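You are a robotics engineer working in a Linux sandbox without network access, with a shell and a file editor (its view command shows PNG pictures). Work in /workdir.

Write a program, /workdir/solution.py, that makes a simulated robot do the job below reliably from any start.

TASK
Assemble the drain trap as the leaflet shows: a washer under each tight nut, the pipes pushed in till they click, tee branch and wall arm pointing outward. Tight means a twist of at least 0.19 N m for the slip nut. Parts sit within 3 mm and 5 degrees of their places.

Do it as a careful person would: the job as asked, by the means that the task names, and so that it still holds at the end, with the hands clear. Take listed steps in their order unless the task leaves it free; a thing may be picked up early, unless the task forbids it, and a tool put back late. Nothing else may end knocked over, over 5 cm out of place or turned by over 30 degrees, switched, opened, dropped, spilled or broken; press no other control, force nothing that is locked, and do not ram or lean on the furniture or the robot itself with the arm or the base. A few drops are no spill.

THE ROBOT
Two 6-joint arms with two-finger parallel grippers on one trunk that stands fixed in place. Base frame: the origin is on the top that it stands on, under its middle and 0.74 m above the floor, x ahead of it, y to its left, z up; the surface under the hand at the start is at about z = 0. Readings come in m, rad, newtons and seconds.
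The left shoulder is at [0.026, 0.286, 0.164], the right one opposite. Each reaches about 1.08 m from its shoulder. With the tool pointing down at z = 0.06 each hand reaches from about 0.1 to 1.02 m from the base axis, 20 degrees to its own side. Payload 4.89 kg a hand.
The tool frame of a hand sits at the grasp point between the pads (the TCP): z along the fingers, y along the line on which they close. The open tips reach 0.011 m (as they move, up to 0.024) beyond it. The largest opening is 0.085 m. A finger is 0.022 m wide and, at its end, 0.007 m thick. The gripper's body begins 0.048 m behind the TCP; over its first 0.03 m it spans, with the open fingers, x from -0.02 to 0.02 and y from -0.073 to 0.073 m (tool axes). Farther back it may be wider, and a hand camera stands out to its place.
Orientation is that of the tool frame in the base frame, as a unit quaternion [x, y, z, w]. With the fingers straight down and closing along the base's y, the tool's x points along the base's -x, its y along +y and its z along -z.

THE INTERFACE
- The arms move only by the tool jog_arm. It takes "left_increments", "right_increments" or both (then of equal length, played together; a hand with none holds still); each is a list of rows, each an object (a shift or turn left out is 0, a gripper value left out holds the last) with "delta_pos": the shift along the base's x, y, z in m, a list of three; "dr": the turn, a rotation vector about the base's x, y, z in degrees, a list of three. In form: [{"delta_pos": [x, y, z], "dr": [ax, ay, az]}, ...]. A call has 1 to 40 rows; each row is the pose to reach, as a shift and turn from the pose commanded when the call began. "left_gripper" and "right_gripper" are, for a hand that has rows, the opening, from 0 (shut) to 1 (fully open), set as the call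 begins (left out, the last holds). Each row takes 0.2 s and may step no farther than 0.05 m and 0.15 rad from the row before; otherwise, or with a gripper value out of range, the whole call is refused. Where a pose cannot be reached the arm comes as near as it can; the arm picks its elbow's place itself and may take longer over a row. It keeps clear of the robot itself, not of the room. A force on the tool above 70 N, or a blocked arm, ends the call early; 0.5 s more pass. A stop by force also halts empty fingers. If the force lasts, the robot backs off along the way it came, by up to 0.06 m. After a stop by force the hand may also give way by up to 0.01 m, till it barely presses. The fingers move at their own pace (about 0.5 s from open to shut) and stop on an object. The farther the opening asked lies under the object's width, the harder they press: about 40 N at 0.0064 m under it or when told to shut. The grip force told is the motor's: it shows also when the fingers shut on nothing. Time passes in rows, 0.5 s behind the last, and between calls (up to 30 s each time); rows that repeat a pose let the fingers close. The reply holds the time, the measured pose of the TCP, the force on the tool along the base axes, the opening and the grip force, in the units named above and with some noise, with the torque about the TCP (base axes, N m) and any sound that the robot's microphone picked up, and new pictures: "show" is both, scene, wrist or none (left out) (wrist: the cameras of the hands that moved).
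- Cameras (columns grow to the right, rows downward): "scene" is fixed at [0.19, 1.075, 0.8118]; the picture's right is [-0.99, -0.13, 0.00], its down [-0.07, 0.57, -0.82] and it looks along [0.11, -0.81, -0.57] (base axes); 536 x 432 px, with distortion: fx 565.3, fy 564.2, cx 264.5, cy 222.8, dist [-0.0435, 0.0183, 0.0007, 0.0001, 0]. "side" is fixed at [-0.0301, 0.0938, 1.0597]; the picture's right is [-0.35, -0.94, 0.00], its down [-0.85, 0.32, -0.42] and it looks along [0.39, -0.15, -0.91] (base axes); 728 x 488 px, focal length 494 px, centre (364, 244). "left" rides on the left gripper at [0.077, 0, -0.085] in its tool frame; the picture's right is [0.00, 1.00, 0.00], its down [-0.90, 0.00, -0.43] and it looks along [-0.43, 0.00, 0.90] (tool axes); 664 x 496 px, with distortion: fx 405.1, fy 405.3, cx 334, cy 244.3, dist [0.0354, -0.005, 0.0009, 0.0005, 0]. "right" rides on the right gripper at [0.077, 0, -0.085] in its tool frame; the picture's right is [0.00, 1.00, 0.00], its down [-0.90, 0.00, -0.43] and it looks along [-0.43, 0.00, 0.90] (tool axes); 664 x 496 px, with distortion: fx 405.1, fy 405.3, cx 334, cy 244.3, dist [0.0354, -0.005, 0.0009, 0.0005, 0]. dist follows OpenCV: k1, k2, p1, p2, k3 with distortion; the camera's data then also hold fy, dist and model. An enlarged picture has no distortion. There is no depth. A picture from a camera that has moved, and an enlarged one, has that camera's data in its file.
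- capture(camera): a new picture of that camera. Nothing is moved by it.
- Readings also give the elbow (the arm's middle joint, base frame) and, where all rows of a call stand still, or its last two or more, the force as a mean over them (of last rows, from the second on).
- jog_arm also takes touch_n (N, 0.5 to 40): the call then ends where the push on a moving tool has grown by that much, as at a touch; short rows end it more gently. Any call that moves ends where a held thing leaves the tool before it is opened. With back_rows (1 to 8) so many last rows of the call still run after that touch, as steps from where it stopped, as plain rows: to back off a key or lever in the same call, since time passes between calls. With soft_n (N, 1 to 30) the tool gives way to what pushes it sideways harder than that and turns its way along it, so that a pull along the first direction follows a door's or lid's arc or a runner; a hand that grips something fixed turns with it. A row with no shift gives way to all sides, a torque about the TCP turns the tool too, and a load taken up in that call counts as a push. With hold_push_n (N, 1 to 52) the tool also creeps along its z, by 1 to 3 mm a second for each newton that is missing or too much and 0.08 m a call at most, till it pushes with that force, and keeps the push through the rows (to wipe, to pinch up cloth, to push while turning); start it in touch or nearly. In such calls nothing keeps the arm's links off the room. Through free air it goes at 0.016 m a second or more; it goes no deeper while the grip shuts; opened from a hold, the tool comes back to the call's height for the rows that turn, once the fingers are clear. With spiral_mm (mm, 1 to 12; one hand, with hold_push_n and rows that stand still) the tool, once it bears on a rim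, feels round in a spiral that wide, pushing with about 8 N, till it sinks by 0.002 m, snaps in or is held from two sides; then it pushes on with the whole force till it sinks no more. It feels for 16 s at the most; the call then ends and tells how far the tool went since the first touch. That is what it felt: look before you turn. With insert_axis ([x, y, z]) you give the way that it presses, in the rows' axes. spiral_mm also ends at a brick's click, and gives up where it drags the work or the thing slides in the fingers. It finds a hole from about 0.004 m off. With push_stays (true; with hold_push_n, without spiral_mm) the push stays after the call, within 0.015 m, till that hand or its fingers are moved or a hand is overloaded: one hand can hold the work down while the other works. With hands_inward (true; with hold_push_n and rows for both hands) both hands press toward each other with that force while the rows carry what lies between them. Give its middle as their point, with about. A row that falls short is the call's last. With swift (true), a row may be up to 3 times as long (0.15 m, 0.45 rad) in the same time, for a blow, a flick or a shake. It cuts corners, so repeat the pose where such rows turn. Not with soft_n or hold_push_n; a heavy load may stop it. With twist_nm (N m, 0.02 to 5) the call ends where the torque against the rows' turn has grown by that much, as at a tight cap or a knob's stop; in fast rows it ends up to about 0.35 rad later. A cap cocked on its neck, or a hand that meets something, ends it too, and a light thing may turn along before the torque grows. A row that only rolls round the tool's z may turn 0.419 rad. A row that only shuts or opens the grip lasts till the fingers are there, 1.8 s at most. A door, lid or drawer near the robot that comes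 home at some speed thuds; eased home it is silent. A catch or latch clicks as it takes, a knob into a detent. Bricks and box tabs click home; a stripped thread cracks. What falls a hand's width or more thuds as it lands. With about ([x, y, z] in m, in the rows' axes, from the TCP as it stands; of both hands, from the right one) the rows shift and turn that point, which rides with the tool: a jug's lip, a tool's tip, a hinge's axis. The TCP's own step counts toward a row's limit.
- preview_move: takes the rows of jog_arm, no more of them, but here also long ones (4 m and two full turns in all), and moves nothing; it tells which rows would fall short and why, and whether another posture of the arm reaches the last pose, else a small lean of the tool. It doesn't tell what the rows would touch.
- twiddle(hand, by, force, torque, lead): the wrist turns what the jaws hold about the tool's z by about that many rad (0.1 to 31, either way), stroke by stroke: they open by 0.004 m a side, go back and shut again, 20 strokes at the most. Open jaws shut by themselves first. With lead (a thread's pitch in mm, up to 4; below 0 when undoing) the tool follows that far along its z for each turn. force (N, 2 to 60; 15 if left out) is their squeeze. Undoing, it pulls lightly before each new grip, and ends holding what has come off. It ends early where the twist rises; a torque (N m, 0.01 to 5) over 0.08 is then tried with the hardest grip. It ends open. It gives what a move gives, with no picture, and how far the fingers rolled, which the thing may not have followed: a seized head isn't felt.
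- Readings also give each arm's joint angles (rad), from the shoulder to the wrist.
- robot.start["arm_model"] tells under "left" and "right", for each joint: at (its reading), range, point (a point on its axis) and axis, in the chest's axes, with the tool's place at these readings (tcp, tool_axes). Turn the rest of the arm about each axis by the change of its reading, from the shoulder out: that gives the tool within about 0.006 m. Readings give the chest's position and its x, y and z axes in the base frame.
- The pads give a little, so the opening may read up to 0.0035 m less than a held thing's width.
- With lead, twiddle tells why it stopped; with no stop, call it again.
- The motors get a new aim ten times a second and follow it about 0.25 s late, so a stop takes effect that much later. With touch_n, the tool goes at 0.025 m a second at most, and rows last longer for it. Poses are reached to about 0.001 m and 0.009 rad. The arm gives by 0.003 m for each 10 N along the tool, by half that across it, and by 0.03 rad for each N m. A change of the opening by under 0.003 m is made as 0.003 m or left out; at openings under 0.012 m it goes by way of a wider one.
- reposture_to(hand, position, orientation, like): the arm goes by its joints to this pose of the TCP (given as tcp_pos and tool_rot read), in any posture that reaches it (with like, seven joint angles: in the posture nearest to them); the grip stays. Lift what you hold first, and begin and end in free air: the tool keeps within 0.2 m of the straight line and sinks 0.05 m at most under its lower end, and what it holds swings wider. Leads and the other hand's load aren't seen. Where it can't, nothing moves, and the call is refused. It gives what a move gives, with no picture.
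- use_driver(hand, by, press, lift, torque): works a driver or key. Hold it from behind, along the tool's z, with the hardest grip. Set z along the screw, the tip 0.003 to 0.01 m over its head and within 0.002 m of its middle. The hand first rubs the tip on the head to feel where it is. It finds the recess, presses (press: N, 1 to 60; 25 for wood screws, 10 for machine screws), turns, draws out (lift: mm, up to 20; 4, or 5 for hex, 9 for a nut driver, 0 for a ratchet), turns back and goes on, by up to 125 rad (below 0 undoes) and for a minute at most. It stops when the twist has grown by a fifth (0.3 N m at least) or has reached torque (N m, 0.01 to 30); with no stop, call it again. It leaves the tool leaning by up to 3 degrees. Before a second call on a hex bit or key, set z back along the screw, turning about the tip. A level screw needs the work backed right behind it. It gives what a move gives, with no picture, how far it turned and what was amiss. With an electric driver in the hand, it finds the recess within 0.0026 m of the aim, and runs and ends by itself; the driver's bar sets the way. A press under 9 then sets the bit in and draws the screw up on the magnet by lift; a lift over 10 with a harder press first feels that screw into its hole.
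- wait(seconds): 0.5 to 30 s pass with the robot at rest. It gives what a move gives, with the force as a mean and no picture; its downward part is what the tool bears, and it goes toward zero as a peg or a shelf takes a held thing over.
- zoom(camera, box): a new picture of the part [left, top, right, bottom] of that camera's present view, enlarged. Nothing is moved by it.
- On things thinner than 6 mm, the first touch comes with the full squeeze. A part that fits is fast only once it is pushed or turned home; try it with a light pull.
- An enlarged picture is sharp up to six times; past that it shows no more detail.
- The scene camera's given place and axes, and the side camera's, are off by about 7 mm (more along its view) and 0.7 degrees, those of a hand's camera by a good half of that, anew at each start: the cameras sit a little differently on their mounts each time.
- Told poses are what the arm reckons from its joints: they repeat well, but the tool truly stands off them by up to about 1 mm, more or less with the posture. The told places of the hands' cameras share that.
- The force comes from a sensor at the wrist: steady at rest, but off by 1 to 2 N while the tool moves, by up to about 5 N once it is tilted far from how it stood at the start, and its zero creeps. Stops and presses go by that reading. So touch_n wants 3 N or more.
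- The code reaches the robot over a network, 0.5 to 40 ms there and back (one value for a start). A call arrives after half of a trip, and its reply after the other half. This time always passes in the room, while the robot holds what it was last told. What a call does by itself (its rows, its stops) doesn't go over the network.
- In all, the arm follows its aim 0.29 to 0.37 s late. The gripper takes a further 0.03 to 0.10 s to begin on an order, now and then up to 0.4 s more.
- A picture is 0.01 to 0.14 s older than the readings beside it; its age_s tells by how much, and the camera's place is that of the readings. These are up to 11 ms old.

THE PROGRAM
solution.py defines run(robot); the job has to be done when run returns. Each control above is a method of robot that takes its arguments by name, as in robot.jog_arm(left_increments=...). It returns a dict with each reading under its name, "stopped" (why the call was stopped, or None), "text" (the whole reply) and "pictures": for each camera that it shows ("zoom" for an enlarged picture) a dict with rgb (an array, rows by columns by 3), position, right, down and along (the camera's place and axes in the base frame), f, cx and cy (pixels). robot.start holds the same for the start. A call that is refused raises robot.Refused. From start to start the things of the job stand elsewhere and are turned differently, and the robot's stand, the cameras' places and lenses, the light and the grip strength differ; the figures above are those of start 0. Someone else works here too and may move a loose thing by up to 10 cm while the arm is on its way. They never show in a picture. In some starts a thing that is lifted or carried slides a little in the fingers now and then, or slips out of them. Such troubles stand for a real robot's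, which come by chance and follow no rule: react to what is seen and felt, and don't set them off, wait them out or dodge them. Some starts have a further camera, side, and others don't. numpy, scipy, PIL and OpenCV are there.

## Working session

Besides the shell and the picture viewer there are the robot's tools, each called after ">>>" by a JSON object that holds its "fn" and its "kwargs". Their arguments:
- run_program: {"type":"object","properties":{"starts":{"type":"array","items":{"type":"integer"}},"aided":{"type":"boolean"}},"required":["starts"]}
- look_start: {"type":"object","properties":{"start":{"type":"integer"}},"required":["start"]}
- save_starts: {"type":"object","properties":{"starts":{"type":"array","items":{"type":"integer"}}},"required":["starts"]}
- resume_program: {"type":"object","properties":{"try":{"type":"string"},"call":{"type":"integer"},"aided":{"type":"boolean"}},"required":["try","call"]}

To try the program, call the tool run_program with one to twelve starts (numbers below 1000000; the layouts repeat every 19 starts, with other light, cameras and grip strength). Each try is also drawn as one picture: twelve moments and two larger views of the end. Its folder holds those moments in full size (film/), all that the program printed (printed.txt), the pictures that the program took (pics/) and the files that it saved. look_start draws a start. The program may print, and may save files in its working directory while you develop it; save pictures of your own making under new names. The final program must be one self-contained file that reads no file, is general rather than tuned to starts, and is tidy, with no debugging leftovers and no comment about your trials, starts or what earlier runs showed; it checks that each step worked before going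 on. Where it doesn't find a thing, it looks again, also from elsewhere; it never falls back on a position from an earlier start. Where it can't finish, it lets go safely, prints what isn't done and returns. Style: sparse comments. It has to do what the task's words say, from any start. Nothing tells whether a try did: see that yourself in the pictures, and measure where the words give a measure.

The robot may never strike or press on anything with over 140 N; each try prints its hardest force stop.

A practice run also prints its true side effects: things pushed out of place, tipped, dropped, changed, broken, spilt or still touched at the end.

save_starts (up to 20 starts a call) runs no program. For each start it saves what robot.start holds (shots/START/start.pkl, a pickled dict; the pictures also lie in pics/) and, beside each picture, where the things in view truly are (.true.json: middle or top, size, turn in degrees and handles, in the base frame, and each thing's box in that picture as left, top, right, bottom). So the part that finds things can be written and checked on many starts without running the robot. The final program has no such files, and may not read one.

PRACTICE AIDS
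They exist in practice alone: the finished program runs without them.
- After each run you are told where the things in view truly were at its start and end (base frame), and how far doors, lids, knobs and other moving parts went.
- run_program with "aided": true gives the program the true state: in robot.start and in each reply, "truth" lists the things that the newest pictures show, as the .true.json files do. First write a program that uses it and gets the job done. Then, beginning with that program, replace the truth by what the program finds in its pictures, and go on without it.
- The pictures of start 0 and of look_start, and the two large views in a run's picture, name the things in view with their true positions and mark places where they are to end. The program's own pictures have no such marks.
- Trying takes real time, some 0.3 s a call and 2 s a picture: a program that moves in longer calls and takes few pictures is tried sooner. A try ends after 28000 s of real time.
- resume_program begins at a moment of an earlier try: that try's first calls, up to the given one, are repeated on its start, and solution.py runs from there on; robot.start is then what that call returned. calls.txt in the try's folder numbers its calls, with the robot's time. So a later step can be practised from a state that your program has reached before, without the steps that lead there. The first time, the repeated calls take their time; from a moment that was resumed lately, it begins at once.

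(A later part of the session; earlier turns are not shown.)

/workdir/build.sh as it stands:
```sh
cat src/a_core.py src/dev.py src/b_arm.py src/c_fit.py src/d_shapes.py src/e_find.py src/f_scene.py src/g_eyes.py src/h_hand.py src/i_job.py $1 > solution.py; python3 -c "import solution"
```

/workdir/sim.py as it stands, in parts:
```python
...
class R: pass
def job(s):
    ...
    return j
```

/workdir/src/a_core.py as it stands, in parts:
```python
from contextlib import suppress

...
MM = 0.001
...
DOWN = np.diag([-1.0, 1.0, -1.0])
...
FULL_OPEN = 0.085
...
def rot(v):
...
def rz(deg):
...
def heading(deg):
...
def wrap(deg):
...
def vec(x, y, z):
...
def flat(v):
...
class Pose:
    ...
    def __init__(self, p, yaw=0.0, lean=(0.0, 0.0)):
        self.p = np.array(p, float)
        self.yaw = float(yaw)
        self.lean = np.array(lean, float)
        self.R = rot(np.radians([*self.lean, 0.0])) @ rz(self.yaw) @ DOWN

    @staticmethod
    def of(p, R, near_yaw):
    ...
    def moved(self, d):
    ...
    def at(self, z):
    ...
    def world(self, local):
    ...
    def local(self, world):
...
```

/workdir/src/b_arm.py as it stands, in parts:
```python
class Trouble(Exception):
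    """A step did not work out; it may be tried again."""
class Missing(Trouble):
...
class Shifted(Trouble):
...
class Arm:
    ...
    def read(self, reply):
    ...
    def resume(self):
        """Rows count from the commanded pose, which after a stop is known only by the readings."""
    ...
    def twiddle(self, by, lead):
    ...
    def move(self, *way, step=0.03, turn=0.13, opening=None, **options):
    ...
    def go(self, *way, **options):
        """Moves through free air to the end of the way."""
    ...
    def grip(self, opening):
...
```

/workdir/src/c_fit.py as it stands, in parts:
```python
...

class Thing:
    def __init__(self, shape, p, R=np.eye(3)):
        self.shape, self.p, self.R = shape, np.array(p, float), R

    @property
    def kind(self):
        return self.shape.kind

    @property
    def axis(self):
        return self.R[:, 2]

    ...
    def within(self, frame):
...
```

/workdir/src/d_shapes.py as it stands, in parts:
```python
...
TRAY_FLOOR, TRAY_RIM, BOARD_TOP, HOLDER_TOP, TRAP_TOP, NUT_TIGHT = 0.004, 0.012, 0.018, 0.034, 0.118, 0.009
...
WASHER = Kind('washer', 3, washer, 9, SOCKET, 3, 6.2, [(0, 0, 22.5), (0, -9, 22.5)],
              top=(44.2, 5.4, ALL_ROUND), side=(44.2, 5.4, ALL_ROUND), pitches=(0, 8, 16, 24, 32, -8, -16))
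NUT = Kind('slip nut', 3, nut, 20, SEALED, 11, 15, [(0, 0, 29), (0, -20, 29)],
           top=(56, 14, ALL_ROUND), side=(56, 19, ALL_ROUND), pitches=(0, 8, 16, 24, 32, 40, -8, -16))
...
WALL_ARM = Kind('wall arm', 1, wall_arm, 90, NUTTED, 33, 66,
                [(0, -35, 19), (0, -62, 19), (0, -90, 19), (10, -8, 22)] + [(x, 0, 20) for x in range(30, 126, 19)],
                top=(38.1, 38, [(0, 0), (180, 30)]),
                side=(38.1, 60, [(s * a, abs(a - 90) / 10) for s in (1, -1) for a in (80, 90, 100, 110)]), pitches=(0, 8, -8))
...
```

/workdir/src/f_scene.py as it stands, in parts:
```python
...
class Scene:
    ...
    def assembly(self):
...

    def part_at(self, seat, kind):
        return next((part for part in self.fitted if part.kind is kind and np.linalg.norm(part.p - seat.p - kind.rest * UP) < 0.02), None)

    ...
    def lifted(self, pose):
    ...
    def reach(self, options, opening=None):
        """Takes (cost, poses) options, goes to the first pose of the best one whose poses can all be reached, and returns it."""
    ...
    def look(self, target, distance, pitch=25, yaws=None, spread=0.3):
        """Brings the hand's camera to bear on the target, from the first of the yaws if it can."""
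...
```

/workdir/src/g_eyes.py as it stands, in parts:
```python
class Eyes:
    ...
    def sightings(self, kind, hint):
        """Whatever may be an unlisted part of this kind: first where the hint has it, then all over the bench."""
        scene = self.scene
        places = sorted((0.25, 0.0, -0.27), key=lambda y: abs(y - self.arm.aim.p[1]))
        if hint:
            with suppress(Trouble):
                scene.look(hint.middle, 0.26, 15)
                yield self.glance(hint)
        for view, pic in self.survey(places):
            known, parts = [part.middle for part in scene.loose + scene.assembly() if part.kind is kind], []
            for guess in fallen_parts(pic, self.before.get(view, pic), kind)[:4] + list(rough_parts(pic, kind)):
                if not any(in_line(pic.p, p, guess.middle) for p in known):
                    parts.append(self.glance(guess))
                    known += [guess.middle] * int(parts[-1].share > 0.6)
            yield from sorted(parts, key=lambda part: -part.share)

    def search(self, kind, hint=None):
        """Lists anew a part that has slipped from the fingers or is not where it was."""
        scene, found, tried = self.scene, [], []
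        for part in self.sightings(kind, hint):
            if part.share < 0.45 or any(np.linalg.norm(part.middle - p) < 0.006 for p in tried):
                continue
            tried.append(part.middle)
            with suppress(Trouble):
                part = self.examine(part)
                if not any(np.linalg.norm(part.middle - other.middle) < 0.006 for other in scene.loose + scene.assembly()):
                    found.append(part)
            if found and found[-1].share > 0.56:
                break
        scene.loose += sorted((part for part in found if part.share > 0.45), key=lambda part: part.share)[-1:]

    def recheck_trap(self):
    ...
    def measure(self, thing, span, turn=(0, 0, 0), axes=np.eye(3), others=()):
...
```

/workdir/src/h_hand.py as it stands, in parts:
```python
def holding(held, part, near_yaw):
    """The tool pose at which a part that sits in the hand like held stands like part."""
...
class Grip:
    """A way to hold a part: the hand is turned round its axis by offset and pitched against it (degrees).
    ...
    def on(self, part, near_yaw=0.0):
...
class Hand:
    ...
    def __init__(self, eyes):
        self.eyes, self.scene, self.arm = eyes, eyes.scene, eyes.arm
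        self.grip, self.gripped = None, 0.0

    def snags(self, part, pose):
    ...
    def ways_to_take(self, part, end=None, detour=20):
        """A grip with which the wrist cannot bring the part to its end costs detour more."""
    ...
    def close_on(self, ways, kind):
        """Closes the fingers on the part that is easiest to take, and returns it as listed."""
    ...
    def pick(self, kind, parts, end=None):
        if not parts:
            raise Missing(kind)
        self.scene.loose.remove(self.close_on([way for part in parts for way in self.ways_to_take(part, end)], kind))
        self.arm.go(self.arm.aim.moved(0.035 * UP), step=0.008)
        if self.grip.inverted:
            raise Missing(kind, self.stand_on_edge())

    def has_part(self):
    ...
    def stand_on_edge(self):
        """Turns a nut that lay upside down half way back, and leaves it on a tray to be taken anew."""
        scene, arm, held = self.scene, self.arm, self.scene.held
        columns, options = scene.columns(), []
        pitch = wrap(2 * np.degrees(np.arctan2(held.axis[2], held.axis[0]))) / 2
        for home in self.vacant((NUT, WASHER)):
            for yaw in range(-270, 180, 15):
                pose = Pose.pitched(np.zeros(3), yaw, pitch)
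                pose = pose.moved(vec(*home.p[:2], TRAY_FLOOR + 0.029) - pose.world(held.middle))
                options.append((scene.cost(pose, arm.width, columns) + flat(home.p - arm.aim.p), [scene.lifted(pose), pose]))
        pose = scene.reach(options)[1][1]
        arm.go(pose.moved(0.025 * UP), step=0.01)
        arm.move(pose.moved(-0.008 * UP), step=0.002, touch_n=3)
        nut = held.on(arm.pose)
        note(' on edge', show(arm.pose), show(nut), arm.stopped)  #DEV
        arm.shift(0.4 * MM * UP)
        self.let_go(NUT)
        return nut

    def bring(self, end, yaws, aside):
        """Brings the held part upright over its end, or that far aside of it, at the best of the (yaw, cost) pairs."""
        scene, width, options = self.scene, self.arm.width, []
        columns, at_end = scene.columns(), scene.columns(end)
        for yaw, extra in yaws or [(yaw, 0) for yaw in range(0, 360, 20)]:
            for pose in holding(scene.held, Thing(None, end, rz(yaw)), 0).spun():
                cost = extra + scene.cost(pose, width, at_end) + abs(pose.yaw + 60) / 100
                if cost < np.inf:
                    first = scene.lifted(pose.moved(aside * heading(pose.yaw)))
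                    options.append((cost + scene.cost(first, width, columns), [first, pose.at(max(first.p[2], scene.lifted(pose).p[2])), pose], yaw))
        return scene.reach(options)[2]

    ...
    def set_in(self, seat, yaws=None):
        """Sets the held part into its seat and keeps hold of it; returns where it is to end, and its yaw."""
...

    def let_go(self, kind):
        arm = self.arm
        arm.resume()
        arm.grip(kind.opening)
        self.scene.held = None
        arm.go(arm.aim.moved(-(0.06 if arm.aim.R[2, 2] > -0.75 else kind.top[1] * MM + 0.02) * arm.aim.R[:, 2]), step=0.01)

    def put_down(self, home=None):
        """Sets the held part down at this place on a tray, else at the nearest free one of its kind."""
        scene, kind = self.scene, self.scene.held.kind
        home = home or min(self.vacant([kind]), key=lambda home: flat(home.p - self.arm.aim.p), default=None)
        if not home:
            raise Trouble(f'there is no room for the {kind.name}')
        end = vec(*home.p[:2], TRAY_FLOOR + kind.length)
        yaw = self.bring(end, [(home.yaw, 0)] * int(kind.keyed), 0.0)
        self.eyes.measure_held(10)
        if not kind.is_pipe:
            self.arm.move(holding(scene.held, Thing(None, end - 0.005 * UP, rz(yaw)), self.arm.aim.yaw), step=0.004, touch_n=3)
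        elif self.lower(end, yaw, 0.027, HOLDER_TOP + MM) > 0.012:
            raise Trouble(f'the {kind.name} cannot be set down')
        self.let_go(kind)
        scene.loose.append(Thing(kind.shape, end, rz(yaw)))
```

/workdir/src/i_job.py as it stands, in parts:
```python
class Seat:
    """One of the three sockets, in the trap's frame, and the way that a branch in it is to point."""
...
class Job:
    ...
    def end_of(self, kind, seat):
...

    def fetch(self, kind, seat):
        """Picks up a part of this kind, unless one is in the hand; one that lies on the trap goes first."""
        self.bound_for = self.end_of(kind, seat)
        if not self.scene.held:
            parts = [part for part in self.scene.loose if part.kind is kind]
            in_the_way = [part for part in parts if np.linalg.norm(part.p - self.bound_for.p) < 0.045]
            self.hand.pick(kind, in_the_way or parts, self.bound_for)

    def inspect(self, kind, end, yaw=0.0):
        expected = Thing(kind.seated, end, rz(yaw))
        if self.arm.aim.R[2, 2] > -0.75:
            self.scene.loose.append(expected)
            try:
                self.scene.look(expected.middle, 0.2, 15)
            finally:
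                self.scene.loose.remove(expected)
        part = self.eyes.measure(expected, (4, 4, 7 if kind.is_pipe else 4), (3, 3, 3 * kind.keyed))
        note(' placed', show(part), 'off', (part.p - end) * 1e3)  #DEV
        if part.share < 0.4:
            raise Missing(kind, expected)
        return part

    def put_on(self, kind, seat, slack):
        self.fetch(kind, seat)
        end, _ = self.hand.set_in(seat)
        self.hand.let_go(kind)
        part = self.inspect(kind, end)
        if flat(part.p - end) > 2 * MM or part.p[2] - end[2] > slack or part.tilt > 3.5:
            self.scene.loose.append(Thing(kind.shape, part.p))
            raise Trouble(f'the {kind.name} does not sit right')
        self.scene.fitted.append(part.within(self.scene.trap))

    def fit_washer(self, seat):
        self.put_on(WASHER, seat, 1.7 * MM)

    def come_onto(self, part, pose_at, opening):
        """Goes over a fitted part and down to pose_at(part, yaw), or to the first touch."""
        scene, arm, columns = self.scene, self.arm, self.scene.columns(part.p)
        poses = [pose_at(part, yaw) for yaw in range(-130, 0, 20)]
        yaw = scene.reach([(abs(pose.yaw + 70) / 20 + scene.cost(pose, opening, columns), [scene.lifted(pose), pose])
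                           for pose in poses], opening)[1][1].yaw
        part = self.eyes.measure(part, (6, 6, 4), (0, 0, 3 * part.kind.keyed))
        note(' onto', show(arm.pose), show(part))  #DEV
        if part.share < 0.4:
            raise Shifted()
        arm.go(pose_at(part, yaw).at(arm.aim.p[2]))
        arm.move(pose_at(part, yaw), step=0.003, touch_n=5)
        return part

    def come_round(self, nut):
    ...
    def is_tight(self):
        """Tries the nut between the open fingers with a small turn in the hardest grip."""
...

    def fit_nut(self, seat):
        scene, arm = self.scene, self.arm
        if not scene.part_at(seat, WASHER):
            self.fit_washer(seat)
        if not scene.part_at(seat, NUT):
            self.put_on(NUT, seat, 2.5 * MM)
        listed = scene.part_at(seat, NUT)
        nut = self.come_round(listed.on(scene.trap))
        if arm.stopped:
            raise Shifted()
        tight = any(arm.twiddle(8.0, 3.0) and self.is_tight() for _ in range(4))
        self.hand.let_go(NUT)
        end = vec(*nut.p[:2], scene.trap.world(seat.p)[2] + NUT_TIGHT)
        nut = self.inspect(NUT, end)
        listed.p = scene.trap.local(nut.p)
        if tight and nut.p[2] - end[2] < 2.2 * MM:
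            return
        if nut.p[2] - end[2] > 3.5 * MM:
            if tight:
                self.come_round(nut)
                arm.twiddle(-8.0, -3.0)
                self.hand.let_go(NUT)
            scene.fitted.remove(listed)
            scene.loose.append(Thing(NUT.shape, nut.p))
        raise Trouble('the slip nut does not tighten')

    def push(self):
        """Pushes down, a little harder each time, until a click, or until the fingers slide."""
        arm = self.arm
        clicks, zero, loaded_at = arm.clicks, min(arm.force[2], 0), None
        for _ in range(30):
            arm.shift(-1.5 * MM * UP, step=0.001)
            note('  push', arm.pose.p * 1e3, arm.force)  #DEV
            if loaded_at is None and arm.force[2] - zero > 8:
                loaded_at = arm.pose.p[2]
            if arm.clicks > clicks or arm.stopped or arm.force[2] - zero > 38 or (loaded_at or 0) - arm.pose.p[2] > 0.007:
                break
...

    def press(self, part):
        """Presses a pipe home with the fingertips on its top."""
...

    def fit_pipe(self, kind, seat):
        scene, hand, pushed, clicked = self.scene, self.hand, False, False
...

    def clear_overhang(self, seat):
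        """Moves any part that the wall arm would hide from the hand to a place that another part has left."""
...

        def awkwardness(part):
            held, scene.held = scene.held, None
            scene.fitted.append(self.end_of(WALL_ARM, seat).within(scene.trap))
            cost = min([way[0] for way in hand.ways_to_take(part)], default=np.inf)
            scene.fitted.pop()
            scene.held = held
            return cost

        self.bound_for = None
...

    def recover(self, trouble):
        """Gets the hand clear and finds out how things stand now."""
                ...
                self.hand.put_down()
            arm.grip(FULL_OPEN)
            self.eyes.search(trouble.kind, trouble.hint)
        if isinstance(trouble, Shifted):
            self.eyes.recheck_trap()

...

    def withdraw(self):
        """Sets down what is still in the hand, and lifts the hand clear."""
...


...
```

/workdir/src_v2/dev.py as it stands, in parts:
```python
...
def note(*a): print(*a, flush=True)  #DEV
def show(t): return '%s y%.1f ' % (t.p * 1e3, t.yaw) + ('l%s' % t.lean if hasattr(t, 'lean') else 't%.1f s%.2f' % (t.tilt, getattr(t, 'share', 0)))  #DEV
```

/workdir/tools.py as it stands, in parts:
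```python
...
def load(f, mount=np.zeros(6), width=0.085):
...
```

```bash
cd /workdir && ls runs | tail -8; grep -n -B14 -A6 "TROUBLE.*stopped on its way" runs/024_start4/printed.txt | cut -c1-220 | tail -90
```

```text
023_start11
023_start4
023_start5
023_start9
024_start0
024_start1
024_start4
024_start9
59- held [ 151.3 -141.7  167.8] y0.0 t0.9 s0.76 change [ 0.2 -0.9 -0.7]
60- held [123.8 -91.2 159. ] y-0.1 t0.4 s0.84 change [-0.4  0.5  0.1]
61-  gap [0.2 0.3 0.9] [0.  0.4 0.5] True
62- placed [123.  -91.5 134.2] y-0.0 t0.0 s0.86 off [ 0.1 -0.1  0.1]
63- onto [122.9 -92.  172.7] y-69.9 l[0.3 0.2] [122.8 -91.4 134.2] y-0.0 t0.0 s0.85
64- twiddle [123.4 -90.8 137.4] y-168.2 l[-0.2 -0.5] 7.994 4
65- twiddle [123.5 -90.6 135.7] y-73.3 l[-0.2 -1.1] 4.485 4
66-  twist 0.34 [-0.1  0.3  0. ] 0.0567
67- placed [122.4 -89.9 128.2] y-0.0 t0.0 s0.85 off [-0.5  1.5  0.3]
68-== washer on B t248 real 136
69-take washer [198.6 205.6 156.2] y-45.8 l[-0.2  0.2] part [198.2 205.6  14.9] y-0.0 t0.0 s0.97
70-take washer [198.2 205.7  31.6] y-45.3 l[-0.2  0.2] part [198.1 205.4  14.7] y-0.0 t0.0 s0.99
71- closed [198.2 205.7  31.6] y-45.3 l[-0.2  0.2] 42.9 [0.  0.5 0.4] 25.6
72-SLIP washer [201.8 176.9 165.6] y-46.7 l[0.2 0.2]
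73:TROUBLE t267 the arm was stopped on its way
74-  glance washer [215.  -89.  125.2] y1.5 t0.0 s0.00 -> [ 220.3 -101.3  137.8] y-60.0 t35.1 s0.22
75-  glance washer [197.1 205.6  13.4] y-0.0 t0.0 s0.76 -> [197.9 205.4  14.7] y-0.0 t0.2 s0.95
76-  examined washer [197.4 205.1  14.2] y180.0 t0.6 s0.73
77-take washer [193.9 206.1 152.2] y-15.1 l[1.7 7.3] part [197.4 205.1  14.4] y179.9 t0.1 s0.96
78-take washer [193.8 206.   32.9] y-15.1 l[2.3 7.5] part [197.6 205.2  14.5] y179.9 t0.1 s0.99
79- closed [193.8 206.   33.1] y-15.1 l[2.3 7.5] 43.2 [-0.9  0.5  1.6] 27.6
--
94- held [214.1 -88.6 160.1] y-40.1 t0.3 s0.79 change [-0.   0.1  0. ]
95-  gap [ 0.3 -0.1  0.1] [-0.7  0.1  1. ] True
96- placed [214.9 -88.7 133.9] y-0.0 t0.0 s0.85 off [ 0.4 -0.1 -0.7]
97- onto [214.5 -88.  172.6] y-69.6 l[-0.   0.2] [214.9 -89.  134.2] y-0.0 t0.0 s0.84
98- twiddle [215.7 -88.6 137.1] y-168.6 l[-0.1  0.2] 7.994 4
99- twiddle [215.7 -88.1 136. ] y-72.3 l[-0.4  0.3] 4.224 4
100-  twist 0.31 [-0.4  0.2  0.7] 0.0552
101- placed [214.9 -88.2 128.5] y-0.0 t0.1 s0.82 off [0.  0.8 0.5]
102-== tee t435 real 218
103- board [168.2 -88.2 119. ] y0.6 t0.0 s0.85
104-take tee [291.3 228.4 156.7] y-44.2 l[0.  0.1] part [290.2 228.2 115.7] y91.7 t0.0 s0.81
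105-take tee [289.9 228.1 115.1] y-43.7 l[0.  0.1] part [290.4 228.3 115.7] y91.7 t0.0 s0.86
106- closed [289.9 228.1 115.2] y-43.7 l[0.  0.1] 48.300000000000004 [-0.1  0.4  0.9] 27.9
107-SLIP tee [162.8 -49.9 259.7] y45.8 l[-0.2  0.2]
108:TROUBLE t462 the arm was stopped on its way
109-  glance tee [123.  -91.4 205. ] y-178.5 t0.0 s0.00 -> [115.6 -95.3 168.1] y-178.6 t5.0 s0.20
110-  glance tee [208.4 243.8  22. ] y120.0 t90.0 s0.00 -> [215.1 232.1  29.9] y118.0 t91.3 s0.68
111-  glance tee [139.6 158.7  22. ] y-45.0 t90.0 s0.00 -> [131.4 142.3  36.6] y-42.8 t84.1 s0.18
112-  examined tee [214.4 232.5  31.6] y117.8 t90.3 s0.65
113- board [168.2 -88.1 119. ] y0.6 t0.0 s0.83
114-take tee [209.7 229.1 154.4] y-151.7 l[-5.6 14.3] part [215.  232.6  30.1] y117.5 t91.5 s0.71
115-take tee [210.5 229.9  41.7] y-152.3 l[-5.9 15.4] part [213.9 231.8  29.7] y117.5 t91.4 s0.61
116- closed [209.7 228.8  41.7] y-152.3 l[-6.  15.3] 50.1 [-0.4  0.2  1.1] 27.9
117- held [122.7 -90.  261.8] y-178.6 t0.6 s0.69 change [ 1.5 -0.9  1. ]
118- held [122.8 -90.8 251.6] y-178.7 t0.3 s0.68 change [-0.1  0.  -0.1]
119-  gap [-0.1  0.3 30.8] [-2.8  0.9  1.8] True
120-  gap [-0.2  0.2  3. ] [-3.2  4.1  2.9] False
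121:TROUBLE t553 the arm was stopped on its way
122- board [168.9 -88.2 119. ] y0.5 t0.0 s0.67
123-TROUBLE t557 the tee is not to be found
124-  glance tee [222.1 290.8  22. ] y52.5 t90.0 s0.00 -> [230.7 300.6  51.8] y48.1 t89.8 s0.20
125-  glance tee [292.6 203.2  22. ] y-172.5 t90.0 s0.00 -> [294.  220.   -5.3] y-161.8 t104.6 s0.20
126- board [168.2 -89.1 119. ] y0.5 t0.0 s0.75
127-TROUBLE t623 the tee is not to be found
```

```bash
cd /workdir && grep -n -B16 -A3 "joint 3" runs/024_start1/printed.txt | cut -c1-260 | head -50
```

```text
138- closed [315.9 272.7 114.1] y-137.4 l[0.1 0.1] 48.5 [-0.2  0.3  1. ] 30.9
139-  ! t632 thud |  [339.8  30.5 258.8] y11.5 l[-0.1 -0.4]
140-SLIP tee [339.9  30.5 258.7] y11.5 l[-0.1 -0.4]
141-TROUBLE t634 the arm was stopped on its way
142-  glance tee [298.8 -49.4 204.7] y-96.1 t0.0 s0.00 -> [290.8 -52.8 165.4] y-87.0 t13.7 s0.25
143-  glance tee [411.2 192.9  22. ] y150.0 t90.0 s0.00 -> [408.3 182.1  27.4] y147.1 t96.5 s0.75
144-  examined tee [409.  183.6  24.8] y147.1 t97.5 s0.55
145-  glance tee [411.2 182.9  22. ] y150.0 t90.0 s0.00 -> [408.  185.8  31.6] y148.6 t93.2 s0.59
146- board [302.4  -2.4 118.7] y83.2 t0.0 s0.92
147-take tee [402.5 182.9 172.7] y-124.4 l[-32.7  -9.3] part [409.3 184.1  25.2] y146.8 t98.0 s0.71
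148- short 1.0747263845331951 [2.  2.2 0.1] [-0.34, 0.16, -0.16]
149-take tee [403.  182.9  37.6] y-124.0 l[-32.7  -8.6] part [409.6 184.   25.9] y146.9 t97.9 s0.40
150- closed [402.9 183.   37.6] y-124.0 l[-32.7  -8.6] 50.3 [ 1.4  2.3 -1.6] 30.9
151- held [298.2 -49.9 260.9] y-127.3 t2.1 s0.66 change [ 1.3 -0.4 -0.4]
152- held [298.8 -48.7 251.5] y-126.3 t0.1 s0.63 change [0.1 0.  0.2]
153-  gap [-0.7 -0.7  3.4] [0.5 0.7 3.4] False
154:  no [298.1 -74.8 262.5] y-63.6 l[13.4  6.7] cost 0.0 left hand would fall short: row 1 (row 1: joint 3 at its end (1 is at the shoulder); short by 0.01 m and 0.0 rad; another posture of the arm reaches t
155:  no [289.8 -76.5 262.5] y-93.6 l[15. -1.] cost 0.6 left hand would fall short: row 1 (row 1: joint 3 at its end (1 is at the shoulder); short by 0.007 m and 0.0 rad; another posture of the arm reaches 
156:  no [304.4 -69.3 262.5] y-33.6 l[ 8.3 12.5] cost 0.9 left hand would fall short: row 1 (row 1: joint 3 at its end (1 is at the shoulder); short by 0.007 m and 0.0 rad; another posture of the arm reaches 
157:  no [305.3 -89.4 258.3] y-63.6 l[22.4 11.1] cost 1.0 left hand would fall short: row 1 (row 1: joint 3 at its end (1 is at the shoulder); short by 0.011 m and 0.0 rad; another posture of the arm reaches 
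158:  no [290.7 -59.9 263.9] y-63.6 l[4.5 2.2] cost 1.1 left hand would fall short: row 1 (row 1: joint 3 at its end (1 is at the shoulder); short by 0.01 m and 0.0 rad; another posture of the arm reaches t
159:  no [281.8 -73.8 262.5] y-123.6 l[12.5 -8.3] cost 1.2 left hand would fall short: row 1 (row 1: joint 3 at its end (1 is at the shoulder); short by 0.006 m and 0.0 rad; another posture of the arm reaches 
160:  no [288.8 -92.7 258.3] y-93.6 l[24.9 -1.6] cost 1.4 left hand would fall short: row 1 (row 1: joint 3 at its end (1 is at the shoulder); short by 0.008 m and 0.0 rad; another posture of the arm reaches 
161:  no [307.1 -61.3 262.5] y-3.6 l[ 1. 15.] cost 1.5 left hand would fall short: row 1 (row 1: joint 3 at its end (1 is at the shoulder); short by 0.006 m and 0.0 rad; another posture of the arm reaches 
162:  no [275.2 -64.8 262.5] y-163.6 l[  4.2 -14.4] cost 1.6 left hand would fall short: row 1 (row 1: joint 3 at its end (1 is at the shoulder); short by 0.004 m and 0.0 rad; another posture of the arm reaches 
163:  no [317.9 -78.2 258.3] y-33.6 l[13.9 20.8] cost 1.7 left hand would fall short: row 1 (row 1: joint 3 at its end (1 is at the shoulder); short by 0.008 m and 0.0 rad; another posture of the arm reaches 
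164:  no [304.  -50.6 262.5] y36.4 l[-8.9 12.1] cost 1.9 left hand would fall short: row 1 (row 1: joint 3 at its end (1 is at the shoulder); short by 0.007 m and 0.0 rad; another posture of the arm reaches 
165:  no [272.9 -87.3 258.3] y-123.6 l[ 20.8 -13.9] cost 2.0 left hand would fall short: row 1 (row 1: joint 3 at its end (1 is at the shoulder); short by 0.005 m and 0.0 rad; another posture of the arm reaches 
166:  no [323.2 -62.3 258.3] y-3.6 l[ 1.6 24.9] cost 2.3 left hand would fall short: row 1 (row 1: joint 3 at its end (1 is at the shoulder); short by 0.005 m and 0.0 rad; another posture of the arm reaches 
167:  no [294.7 -44.4 262.5] y76.4 l[-14.6   3.5] cost 2.5 left hand would fall short: row 1 (row 1: joint 3 at its end (1 is at the shoulder); short by 0.008 m and 0.0 rad; another posture of the arm reaches 
168:  no [259.7 -69.4 258.3] y-163.6 l[  7. -24.] cost 2.5 left hand would fall short: row 1 (row 1: joint 3 at its end (1 is at the shoulder); short by 0.004 m and 0.0 rad; another posture of the arm reaches 
169:  no [279.6 -37.6 260.5] y-63.6 l[-9.  -4.4] cost 2.6 left hand would fall short: row 1 (row 1: joint 3 at its end (1 is at the shoulder); short by 0.008 m and 0.0 rad; another posture of the arm reaches 
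170:  no [275.9 -53.7 262.5] y-203.6 l[ -6.  -13.7] cost 2.7 left hand would fall short: row 1 (row 1: joint 3 at its end (1 is at the shoulder); short by 0.004 m and 0.0 rad; another posture of the arm reaches 
171:  no [317.  -41.  258.3] y36.4 l[-14.8  20.1] cost 2.8 left hand would fall short: row 1 (row 1: joint 3 at its end (1 is at the shoulder); short by 0.006 m and 0.0 rad; another posture of the arm reaches 
172:  no [290.9 -59.8 263.9] y-93.6 l[ 5.  -0.3] cost 3.2 left hand would fall short: row 1 (row 1: joint 3 at its end (1 is at the shoulder); short by 0.007 m and 0.0 rad; another posture of the arm reaches 
173:  no [298.5 -28.7 258.3] y76.4 l[-24.3   5.9] cost 3.4 left hand would fall short: row 1 (row 1: joint 3 at its end (1 is at the shoulder); short by 0.007 m and 0.0 rad; another posture of the arm reaches 
174:  no [261.1 -47.2 258.3] y-203.6 l[-10.  -22.9] cost 3.5 left hand would fall short: row 1 (row 1: joint 3 at its end (1 is at the shoulder); short by 0.004 m and 0.0 rad; another posture of the arm reaches 
175:  no [290.5 -60.5 263.9] y36.4 l[-3.  4.] cost 4.0 left hand would fall short: row 1 (row 1: joint 3 at its end (1 is at the shoulder); short by 0.007 m and 0.0 rad; another posture of the arm reaches 
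176:  no [291.2 -60.1 263.9] y-163.6 l[ 1.4 -4.8] cost 4.6 left hand would fall short: row 1 (row 1: joint 3 at its end (1 is at the shoulder); short by 0.005 m and 0.0 rad; another posture of the arm reaches 
177:  no [292.5 -35.  260.5] y-93.6 l[-10.    0.6] cost 4.8 left hand would fall short: row 1 (row 1: joint 3 at its end (1 is at the shoulder); short by 0.006 m and 0.0 rad; another posture of the arm reaches 
178:  no [269.8 -46.3 260.5] y-33.6 l[-5.5 -8.3] cost 5.2 left hand would fall short: row 1 (row 1: joint 3 at its end (1 is at the shoulder); short by 0.006 m and 0.0 rad; another posture of the arm reaches 
179:  no [276.4 -31.2 258.3] y116.4 l[-22.4 -11.1] cost 5.2 left hand would fall short: row 1 (row 1: joint 3 at its end (1 is at the shoulder); short by 0.008 m and 0.0 rad; another posture of the arm reaches 
180:  no [304.8 -39.2 260.5] y-123.6 l[-8.3  5.5] cost 5.8 left hand would fall short: row 1 (row 1: joint 3 at its end (1 is at the shoulder); short by 0.005 m and 0.0 rad; another posture of the arm reaches 
181:  no [315.1 -53.1 260.5] y-163.6 l[-2.8  9.6] cost 6.1 left hand would fall short: row 1 (row 1: joint 3 at its end (1 is at the shoulder); short by 0.004 m and 0.0 rad; another posture of the arm reaches 
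182:  no [265.6 -58.7 260.5] y-3.6 l[ -0.6 -10. ] cost 6.1 left hand would fall short: row 1 (row 1: joint 3 at its end (1 is at the shoulder); short by 0.007 m and 0.0 rad; another posture of the arm reaches 
183:  no [290.5 -60.  263.9] y-33.6 l[2.8 4.2] cost 6.3 left hand would fall short: row 1 (row 1: joint 3 at its end (1 is at the shoulder); short by 0.007 m and 0.0 rad; another posture of the arm reaches 
184-TROUBLE t760 the place is out of reach
185:  no [307.9 -12.1 270.9] y-63.6 l[17.9  8.9] cost 0.0 left hand would fall short: row 1 (row 1: joint 3 at its end (1 is at the shoulder); short by 0.014 m and 0.0 rad; another posture of the arm reaches 
186:  no [303.1 -13.  270.9] y-93.6 l[20.  -1.3] cost 0.5 left hand would fall short: row 1 (row 1: joint 3 at its end (1 is at the shoulder); short by 0.008 m and 0.0 rad; another posture of the arm reaches 
187:  no [311.6  -8.8 270.9] y-33.6 l[11.1 16.6] cost 0.8 left hand would fall short: row 1 (row 1: joint 3 at its end (1 is at the shoulder); short by 0.008 m and 0.0 rad; another posture of the arm reaches 
```

```bash
cd /workdir && head -c 600 runs/024_start4/calls.txt; echo; awk '{print substr($0,1,330)}' runs/024_start4/calls.txt | grep -n -E " 5(4[0-9]|5[0-4])\.[0-9]" | head -20; ls runs/024_start4 runs/024_start4/film
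```

```text
1 3.5 s jog_arm
2 5.4 s jog_arm
3 12.4 s jog_arm
4 12.5 s preview_move
5 16.6 s jog_arm
6 16.6 s capture
7 16.8 s preview_move
8 19.3 s jog_arm
9 19.3 s zoom
10 19.6 s preview_move
11 23.9 s jog_arm
12 23.9 s zoom
13 24.2 s preview_move
14 29.3 s jog_arm
15 29.3 s zoom
16 29.6 s preview_move
17 33.5 s jog_arm
18 33.5 s zoom
19 33.8 s preview_move
20 36.8 s jog_arm
21 36.9 s zoom
22 37.1 s preview_move
23 41.0 s jog_arm
24 41.0 s zoom
25 41.5 s preview_move
26 46.1 s jog_arm
27 50.8 s jog_arm
28 52.3 s jog_arm
29 52.3 s zoom
30 52.4 s preview_move
31 57.0 s jog_arm
32 61.7 s jog_arm
33 61.7 s c
252:252 540.7 s jog_arm
253:253 540.8 s zoom
254:254 542.1 s jog_arm
255:255 544.3 s jog_arm
256:256 546.2 s jog_arm
257:257 549.7 s jog_arm
258:258 551.5 s jog_arm
259:259 552.6 s jog_arm
260:260 553.9 s jog_arm
261:261 554.1 s preview_move
runs/024_start4:
calls.txt
film
film.png
pics
printed.txt
solution.py

runs/024_start4/film:
00_0s.png
01_29s.png
02_62s.png
03_104s.png
04_139s.png
05_207s.png
06_292s.png
07_365s.png
08_475s.png
09_662s.png
10_819s.png
11_987s.png
```

```bash
cd /workdir && awk '{print substr($0,1,330)}' runs/024_start1/calls.txt | grep -n -E " 7(4[0-9]|5[0-9]|6[0-1])\.[0-9]" | head -12; python3 - <<'E'
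import pickle,numpy as np
s=pickle.load(open('shots/0/start.pkl','rb'))
print(s['arm_model']['left'])
E
```

```text
343:343 741.4 s jog_arm
344:344 744.2 s jog_arm
345:345 744.2 s zoom
346:346 746.2 s jog_arm
347:347 746.2 s zoom
348:348 747.5 s jog_arm
349:349 750.3 s jog_arm
350:350 753.7 s jog_arm
351:351 755.5 s jog_arm
352:352 758.1 s jog_arm
353:353 758.9 s jog_arm
354:354 760.3 s jog_arm
{'at': [0.24836, 0.0829, 0.0, 1.55125, 1.63433, 1.56923, 0.24731], 'range': [[-2.96706, 2.96706], [-1.65806, 1.95477], [0.0, 0.0], [0.03491, 2.86234], [-1.15192, 4.76475], [-2.96706, 2.96706], [-3.05433, 3.05433]], 'point': [[0.06, 0.42, 0.0], [0.0261, 0.2862, 0.0], [0.0261, 0.2862, 0.0], [0.0924, 0.4046, 0.4236], [0.4716, 0.3084, 0.3988], [0.4404, 0.1853, 0.3988], [0.5373, 0.1606, 0.2988]], 'axis': [[0.0, 0.0, -1.0], [0.2458, 0.9693, 0.0], [0.0, 0.0, 0.0], [0.2458, 0.9693, 0.0], [-0.2458, -0.9693, 0.0], [0.9693, -0.2458, 0.0002], [0.0002, 0.0015, 1.0]], 'slides': [False, False, False, False, False, False, False], 'tcp': [0.5373, 0.1604, 0.1567], 'tool_axes': [[-1.0, 0.001, 0.0001], [0.001, 1.0, -0.0015], [-0.0002, -0.0015, -1.0]]}
```

```bash
cd /workdir && cp -r src src_v3 && python3 - <<'E'
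import re
def sub(f,a,b,n=1):
    s=open(f).read(); assert s.count(a)>=1,(f,a); assert n==0 or s.count(a)==n,(f,a,s.count(a)); open(f,'w').write(s.replace(a,b))
sub('src/a_core.py','from contextlib import suppress','from contextlib import contextmanager, suppress')
sub('src/f_scene.py','''    def part_at(self, seat, kind):''','''    @contextmanager
    def supposing(self, part):
        """The scene as it would be with an empty hand and this part in it."""
        held, self.held = self.held, None
        self.loose.append(part)
        try:
            yield
        finally:
            self.loose.remove(part)
            self.held = held

    def part_at(self, seat, kind):''')
sub('src/c_fit.py','''class Thing:
    def __init__''','''class Thing:
    fast = False

    def __init__''')
# hand
sub('src/h_hand.py','''        self.grip, self.gripped = None, 0.0
''','''        self.kind, self.grip, self.gripped = WASHER, None, 0.0
''')
sub('src/h_hand.py','''        scene, arm = self.scene, self.arm
        _, (_, pose), listed, grip = scene.reach(ways, kind.opening)
''','''        scene, arm, self.kind = self.scene, self.arm, kind
        _, (_, pose), listed, grip = scene.reach(ways, kind.opening)
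''')
sub('src/h_hand.py','''        if not parts:
            raise Missing(kind)
        self.scene.loose''','''        self.scene.loose''')
sub('src/h_hand.py','''        self.let_go(NUT)
        return nut''','''        self.let_go()
        return nut''')
sub('src/h_hand.py','''                if cost < np.inf:
                    first = scene.lifted(pose.moved(aside * heading(pose.yaw)))
                    options.append((cost + scene.cost(first, width, columns), [first, pose.at(max(first.p[2], scene.lifted(pose).p[2])), pose], yaw))
''','''                if cost == np.inf:
                    continue
                first = scene.lifted(pose.moved(aside * heading(pose.yaw)))
                way = [first, pose.at(max(first.p[2], scene.lifted(pose).p[2])), pose]
                cost += scene.cost(first, width, columns)
                with scene.supposing(scene.held.on(pose)):
                    way += [self.drawn_back(pose), scene.lifted(self.drawn_back(pose))]
                    cost += max(scene.cost(after, self.kind.opening, at_end) for after in way[-2:])
                options.append((cost, way, yaw))
''')
sub('src/h_hand.py','''    def let_go(self, kind):
        arm = self.arm
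        arm.resume()
        arm.grip(kind.opening)
        self.scene.held = None
        arm.go(arm.aim.moved(-(0.06 if arm.aim.R[2, 2] > -0.75 else kind.top[1] * MM + 0.02) * arm.aim.R[:, 2]), step=0.01)
''','''    def drawn_back(self, pose):
        return pose.moved(-(0.05 if pose.sideways else self.kind.top[1] * MM + 0.02) * pose.R[:, 2])

    def let_go(self):
        scene, arm = self.scene, self.arm
        arm.resume()
        arm.grip(max(self.kind.opening, arm.width))
        scene.held = None
        if not arm.move(self.drawn_back(arm.aim), step=0.01):
            arm.go(scene.lifted(arm.aim), step=0.01)
''')
sub('src/h_hand.py','''        self.let_go(kind)
        scene.loose.append(Thing(kind.shape, end, rz(yaw)))''','''        scene.loose.append(Thing(kind.shape, end, rz(yaw)))
        self.let_go()''')
sub('src/a_core.py','''        self.R = rot(np.radians([*self.lean, 0.0])) @ rz(self.yaw) @ DOWN
''','''        self.R = rot(np.radians([*self.lean, 0.0])) @ rz(self.yaw) @ DOWN
        self.sideways = np.hypot(*self.lean) > 42
''')
# eyes
sub('src/g_eyes.py','''            known, parts = [part.middle for part in scene.loose + scene.assembly() if part.kind is kind], []
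''','''            known, parts = [part.middle for part in scene.listed(kind)], []
            known += [vec(*home.p[:2], HOLDER_TOP) for home in scene.homes if home.kind.is_pipe and not kind.is_pipe]
''')
sub('src/g_eyes.py','''for other in scene.loose + scene.assembly()):
                    found''','''for other in scene.listed(kind)):
                    found''')
sub('src/f_scene.py','''    @contextmanager
''','''    def listed(self, kind):
        return [part for part in self.loose + self.assembly() if part.kind is kind]

    @contextmanager
''')
s=open('src/i_job.py').read()
a=s.index('    def fetch('); b=s.index('    def come_onto(')
s=s[:a]+'''    def fetch(self, kind, seat):
        """Picks up a part of this kind, unless one is in the hand; one that lies on the trap goes first."""
        scene = self.scene
        self.bound_for = self.end_of(kind, seat)
        if scene.held and scene.held.kind is not kind:
            self.hand.put_down()
        if not scene.held:
            if len(scene.listed(kind)) < kind.count:
                raise Missing(kind)
            parts = [part for part in scene.loose if part.kind is kind]
            in_the_way = [part for part in parts if np.linalg.norm(part.p - self.bound_for.p) < 0.045]
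            self.hand.pick(kind, in_the_way or parts, self.bound_for)

    def place(self, seat, yaws=None):
        """Sets the held part into its seat and lists it there; the fingers stay closed on it."""
        scene = self.scene
        end, yaw = self.hand.set_in(seat, yaws)
        scene.fitted.append(Thing(scene.held.kind.seated, end, rz(yaw)).within(scene.trap))
        scene.held = None
        return yaw

    def inspect(self, listed):
        """Lists a fitted part as it is seen now, and returns it."""
        scene, kind, expected = self.scene, listed.kind, listed.on(self.scene.trap)
        for turn in (0, 50, -100):
            if turn or self.arm.aim.sideways or flat(self.arm.aim.p - expected.p) > 0.06:
                scene.look(expected.middle, 0.2, 15, self.arm.aim.yaw + turn + np.array([0, -30, 30, -70, 70, -120, 120]))
            part = self.eyes.measure(expected, (4, 4, 7 if kind.is_pipe else 4), (3, 3, 3 * kind.keyed))
            note(' placed', show(part), 'off', (part.p - expected.p) * 1e3)  #DEV
            if part.share > 0.4:
                listed.p, listed.R = scene.trap.local(part.p), scene.trap.R.T @ part.R
                return part
        if listed.fast:
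            raise Shifted()
        scene.fitted.remove(listed)
        raise Missing(kind, expected)

    def unlist(self, listed):
        self.scene.fitted.remove(listed)
        self.scene.loose.append(Thing(listed.kind.shape, self.scene.trap.world(listed.p)))

    def put_on(self, kind, seat, slack):
        scene = self.scene
        if not scene.part_at(seat, kind):
            self.fetch(kind, seat)
            self.place(seat)
            self.hand.let_go()
        listed = scene.part_at(seat, kind)
        end = scene.trap.world(listed.p)
        part = self.inspect(listed)
        if flat(part.p - end) > 2 * MM or part.p[2] - end[2] > slack or part.tilt > 3.5:
            self.unlist(listed)
            raise Trouble(f'the {kind.name} does not sit right')

    def fit_washer(self, seat):
        self.put_on(WASHER, seat, 1.7 * MM)

'''+s[b:]
a=s.index('    def fit_nut('); b=s.index('    def push(')
s=s[:a]+'''    def fit_nut(self, seat):
        scene, arm = self.scene, self.arm
        if not scene.part_at(seat, WASHER):
            self.fit_washer(seat)
        if not (scene.part_at(seat, NUT) and scene.part_at(seat, NUT).fast):
            self.put_on(NUT, seat, 2.5 * MM)
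        listed = scene.part_at(seat, NUT)
        nut = self.come_round(listed.on(scene.trap))
        if arm.stopped:
            raise Shifted()
        listed.fast = True
        tight = any(arm.twiddle(8.0, 3.0) and self.is_tight() for _ in range(4))
        self.hand.let_go()
        listed.p = vec(*scene.trap.local(nut.p)[:2], seat.p[2] + NUT_TIGHT)
        nut = self.inspect(listed)
        rise = listed.p[2] - seat.p[2] - NUT_TIGHT
        if tight and rise < 2.2 * MM:
            return
        if rise > 3.5 * MM:
            self.come_round(nut)
            arm.twiddle(-8.0, -3.0)
            self.unlist(listed)
            self.hand.let_go()
        raise Trouble('the slip nut does not tighten')

'''+s[b:]
a=s.index('    def fit_pipe('); b=s.index('    def clear_overhang(')
s=s[:a]+'''    def turn_pipe(self, listed, goal):
        """Takes a pipe that stands in its socket from the top, and turns it the way that it is to point."""
        scene, hand, kind, part = self.scene, self.hand, listed.kind, listed.on(self.scene.trap)
        part = hand.close_on(list(hand.ways_to_take(Thing(kind.seated, part.p, rz(part.yaw)), goal, np.inf)), kind)
        held, scene.held = scene.held, None
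        if kind.keyed:
            self.arm.move(holding(held, Thing(None, part.p, goal.R), self.arm.aim.yaw), turn=0.04)
            listed.R = scene.trap.R.T @ held.on(self.arm.pose).R

    def fit_pipe(self, kind, seat):
        scene, hand, ready = self.scene, self.hand, False
        if kind.keyed and not scene.held:
            self.eyes.recheck_trap()
        goal = self.end_of(kind, seat)
        if not scene.part_at(seat, kind):
            self.fetch(kind, seat)
            offs = [(off, 2 * abs(off)) for off in (0, 8, -8)] + [(off, 17 + abs(off) / 8) for off in range(-120, 121, 15)]
            yaw = self.place(seat, [(goal.yaw + off, cost / (1 + 4 * hand.grip.sideways)) for off, cost in offs if kind.keyed])
            ready = not hand.grip.sideways and (not kind.keyed or yaw == goal.yaw)
            if not ready:
                hand.let_go()
        listed = scene.part_at(seat, kind)
        if not ready:
            self.inspect(listed)
            self.turn_pipe(listed, goal)
        listed.fast |= self.push()
        hand.let_go()
        part = self.inspect(listed)
        if not listed.fast:
            listed.fast = self.press(part)
            part = self.inspect(listed)
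        if part.p[2] - goal.p[2] > (2.5 if listed.fast else 0.8) * MM:
            raise Trouble(f'the {kind.name} does not click home')
        if kind.keyed and abs(wrap(part.yaw - goal.yaw)) > 4.5:
            raise Trouble(f'the {kind.name} does not point outward')

'''+s[b:]
s=s.replace('''            held, scene.held = scene.held, None
            scene.fitted.append(self.end_of(WALL_ARM, seat).within(scene.trap))
            cost = min([way[0] for way in hand.ways_to_take(part)], default=np.inf)
            scene.fitted.pop()
            scene.held = held
            return cost
''','''            with scene.supposing(self.end_of(WALL_ARM, seat)):
                return min([way[0] for way in hand.ways_to_take(part)], default=np.inf)
''')
a=s.index('    def recover('); b=s.index('    def withdraw(')
s=s[:a]+'''    def get_clear(self):
        """Lifts the hand over everything, with its fingers open unless they hold a part."""
        scene, arm = self.scene, self.arm
        arm.resume()
        if not self.hand.has_part() and (scene.held or scene.lifted(arm.aim).p[2] > arm.aim.p[2] + MM):
            self.hand.let_go()
        arm.go(scene.lifted(arm.aim), step=0.01)

    def recover(self, trouble, again):
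        """Gets the hand clear and finds out how things stand now."""
        scene = self.scene
        if scene.held and not self.hand.has_part():
            trouble = Missing(scene.held.kind)
        self.get_clear()
        if scene.held and (again or isinstance(trouble, Missing)):
            self.hand.put_down()
        if isinstance(trouble, Missing):
            self.arm.grip(FULL_OPEN)
            bound_for = self.bound_for if self.bound_for and self.bound_for.kind is trouble.kind else None
            self.eyes.search(trouble.kind, trouble.hint or bound_for)
        if isinstance(trouble, Shifted):
            self.eyes.recheck_trap()

    def attempt(self, step, *arguments):
        troubles = []
        while len(troubles) < 12:
            try:
                if troubles:
                    self.recover(troubles[-1], [str(trouble) for trouble in troubles[-2:-1]] == [str(troubles[-1])])
                return step(*arguments)
            except Trouble as trouble:
                note('TROUBLE t%.0f' % self.arm.reply['clock'], trouble)  #DEV
                troubles.append(trouble)
        raise troubles[-1]

'''+s[b:]
s=s.replace('''                arm.grip(FULL_OPEN)
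        scene.held = None
        arm.go(scene.lifted(arm.aim), step=0.01)
''','''                self.hand.let_go()
        self.get_clear()
''')
open('src/i_job.py','w').write(s)
E
grep -n "let_go(" src/*.py; cat t20.py; bash build.sh
```

```text
src/h_hand.py:145:        self.let_go()
src/h_hand.py:228:    def let_go(self):
src/h_hand.py:250:        self.let_go()
src/i_job.py:81:            self.hand.let_go()
src/i_job.py:133:        self.hand.let_go()
src/i_job.py:143:            self.hand.let_go()
src/i_job.py:194:                hand.let_go()
src/i_job.py:200:        hand.let_go()
src/i_job.py:235:            self.hand.let_go()
src/i_job.py:274:                self.hand.let_go()
from sim import *
import time
for s in range(19):
    j=job(s); sc=j.scene; sc.homes=list(sc.loose); out=[]
    t0=time.time()
    for k,seat in ((S.WASHER,None),(S.NUT,None),(S.TEE,S.Seat(-46,0,180)),(S.WALL_ARM,S.Seat(46,0,0)),(S.TAILPIECE,None)):
        for p in sc.loose:
            if p.kind is k: out.append(min([w[0] for w in j.hand.ways_to_take(p,seat and j.end_of(k,seat))],default=np.inf))
    print(s,np.array(out),'%.1fs'%(time.time()-t0))
```

```bash
cd /workdir && cat > t21.py <<'E'
from sim import *
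import sys
MM=.001
A,B,T=S.Seat(-46,0,180),S.Seat(46,0,0),S.Seat(-46,86,0)
def upto(j,kind):
    sc=j.scene; sc.homes=list(sc.loose)
    seq=[(S.WASHER,A),(S.NUT,A),(S.WASHER,B),(S.NUT,B),(S.TEE,A),(S.WALL_ARM,B),(S.WASHER,T),(S.NUT,T),(S.TAILPIECE,T)]
    for k,seat in seq:
        sc.loose.remove(next(p for p in sc.loose if p.kind is k))
        if k is kind: return seat
        e=j.end_of(k,seat); e.shape=k.seated; e.p[2]-=0.006*(k is S.NUT); sc.fitted.append(e.within(sc.trap))
class Got(Exception): pass
if __name__=='__main__':
  for s in range(19):
    out=[]
    for kind in (S.TEE,S.WALL_ARM,S.TAILPIECE):
        j=job(s); seat=upto(j,kind); sc=j.scene; goal=j.end_of(kind,seat); j.hand.kind=kind
        def reach(options,opening=None): raise Got(min([o[0] for o in options],default=np.inf))
        sc.reach=reach; j.arm.width=kind.width
        for pitch in (55,65,75,90):
          for off in ((90,-90) if kind.keyed else (0,)):
            sc.held=S.Grip(kind,off,pitch).held
            offs=[(off, 2 * abs(off)) for off in (0, 8, -8)] + [(off, 17 + abs(off) / 8) for off in range(-120, 121, 15)]
            try: j.hand.bring(goal.p,[(goal.yaw+o,c/5) for o,c in offs if kind.keyed],0)
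            except Got as g: out.append('%3.0f'%min(g.args[0],999))
        out.append('|')
    print('%2d'%s,' '.join(out))
E
time python3 t21.py
```

```text
 0   1   1   1   1   1   1   1   1 |   1   1   1   1   1   1  79   1 |   0   0   0   0 |
 1   1   5   5   5   6   5   7   5 |   6   6   6   7   7   7  12  12 |   0   1   1   1 |
 2   0   5   1   5   6   5   7   6 |   6   2   6   6   7   7   7   7 |   0   0   1   1 |
 3   0   1   0   1   0   1   0   4 |   1   0   1   0   1   0  24   2 |   0   0   0   0 |
 4   0   4   1   5   4   5   5   6 |   2   0   3   3   4   7  34 163 |   0   0   0   2 |
 5   5   1   5   5   5   5   5   6 |   5   5   6   5   7   5   7   5 |   0   0   0   1 |
 6   1   5   1   5   5   5   6  15 |   7   1   8   5   8   6   7   6 |   0   0   0   3 |
 7   0   6   0   6   0   7   3   7 |   6   0   7   0   7   4   6   8 |   0   0   0   0 |
 8   6   0   6   0   6   0   6   4 |   0   7   0   7   0   7   7   8 |   0   0   0   1 |
 9   1   0   1   0   1   0   1   0 |   0   1   0   1   0   2   0   2 |   0   0   0   0 |
10   1   0   1   0   1   0   5   1 |   0   1   0   5   0   5   0   5 |   0   0   0   1 |
11   0   6   0   6   0   6   6   7 |   6   0   6   0   6   6   7   7 |   0   0   0   1 |
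12   0   6   0   6   0   7   6   7 |   7   0   7   0   7   5  14  13 |   0   0   0   3 |
13   0   1   0   1   1   3   8   5 |   1   0   1   2   1   5  11 180 |   0   0   0   1 |
14   6   1   5   1   6   4   6   5 |   1   6   1   6   5   6   9  10 |   0   0   0   1 |
15   1   1   1   1   1   1   1   1 |   1   1   1   1   1   1   1   1 |   0   0   0   0 |
16   2   4   5   4   5   5   8   6 |   2   4   3   8   4  49  84 240 |   0   0   0   2 |
17   1   1   1   1   1   1   4   1 |   1   1   1   1   1   1   1   4 |   0   0   0   1 |
18   5   1   5   1   5   5   5   5 |   1   4   7   5  12   5 170   7 |   0   0   0   1 |
real	0m12.046s
user	0m12.101s
sys	0m0.130s
```

```bash
cd /workdir && sed -i 's/^SEED, ODDS = .*/SEED, ODDS = 1, (1, 1, 1, 1, 1)/' x3.py && bash build.sh x3.py && cat > log.sh <<'E'
# log.sh run [pattern]
for d in runs/$1_start*; do echo "#### $d"; grep -E "${2:-TROUBLE|SLIP|  ! |examined|spiral|hidden|END|Stopped|Error|on edge}" $d/printed.txt | cut -c1-${W:-170} | head -${N:-45}; done
E
```

```text
(no output)
```

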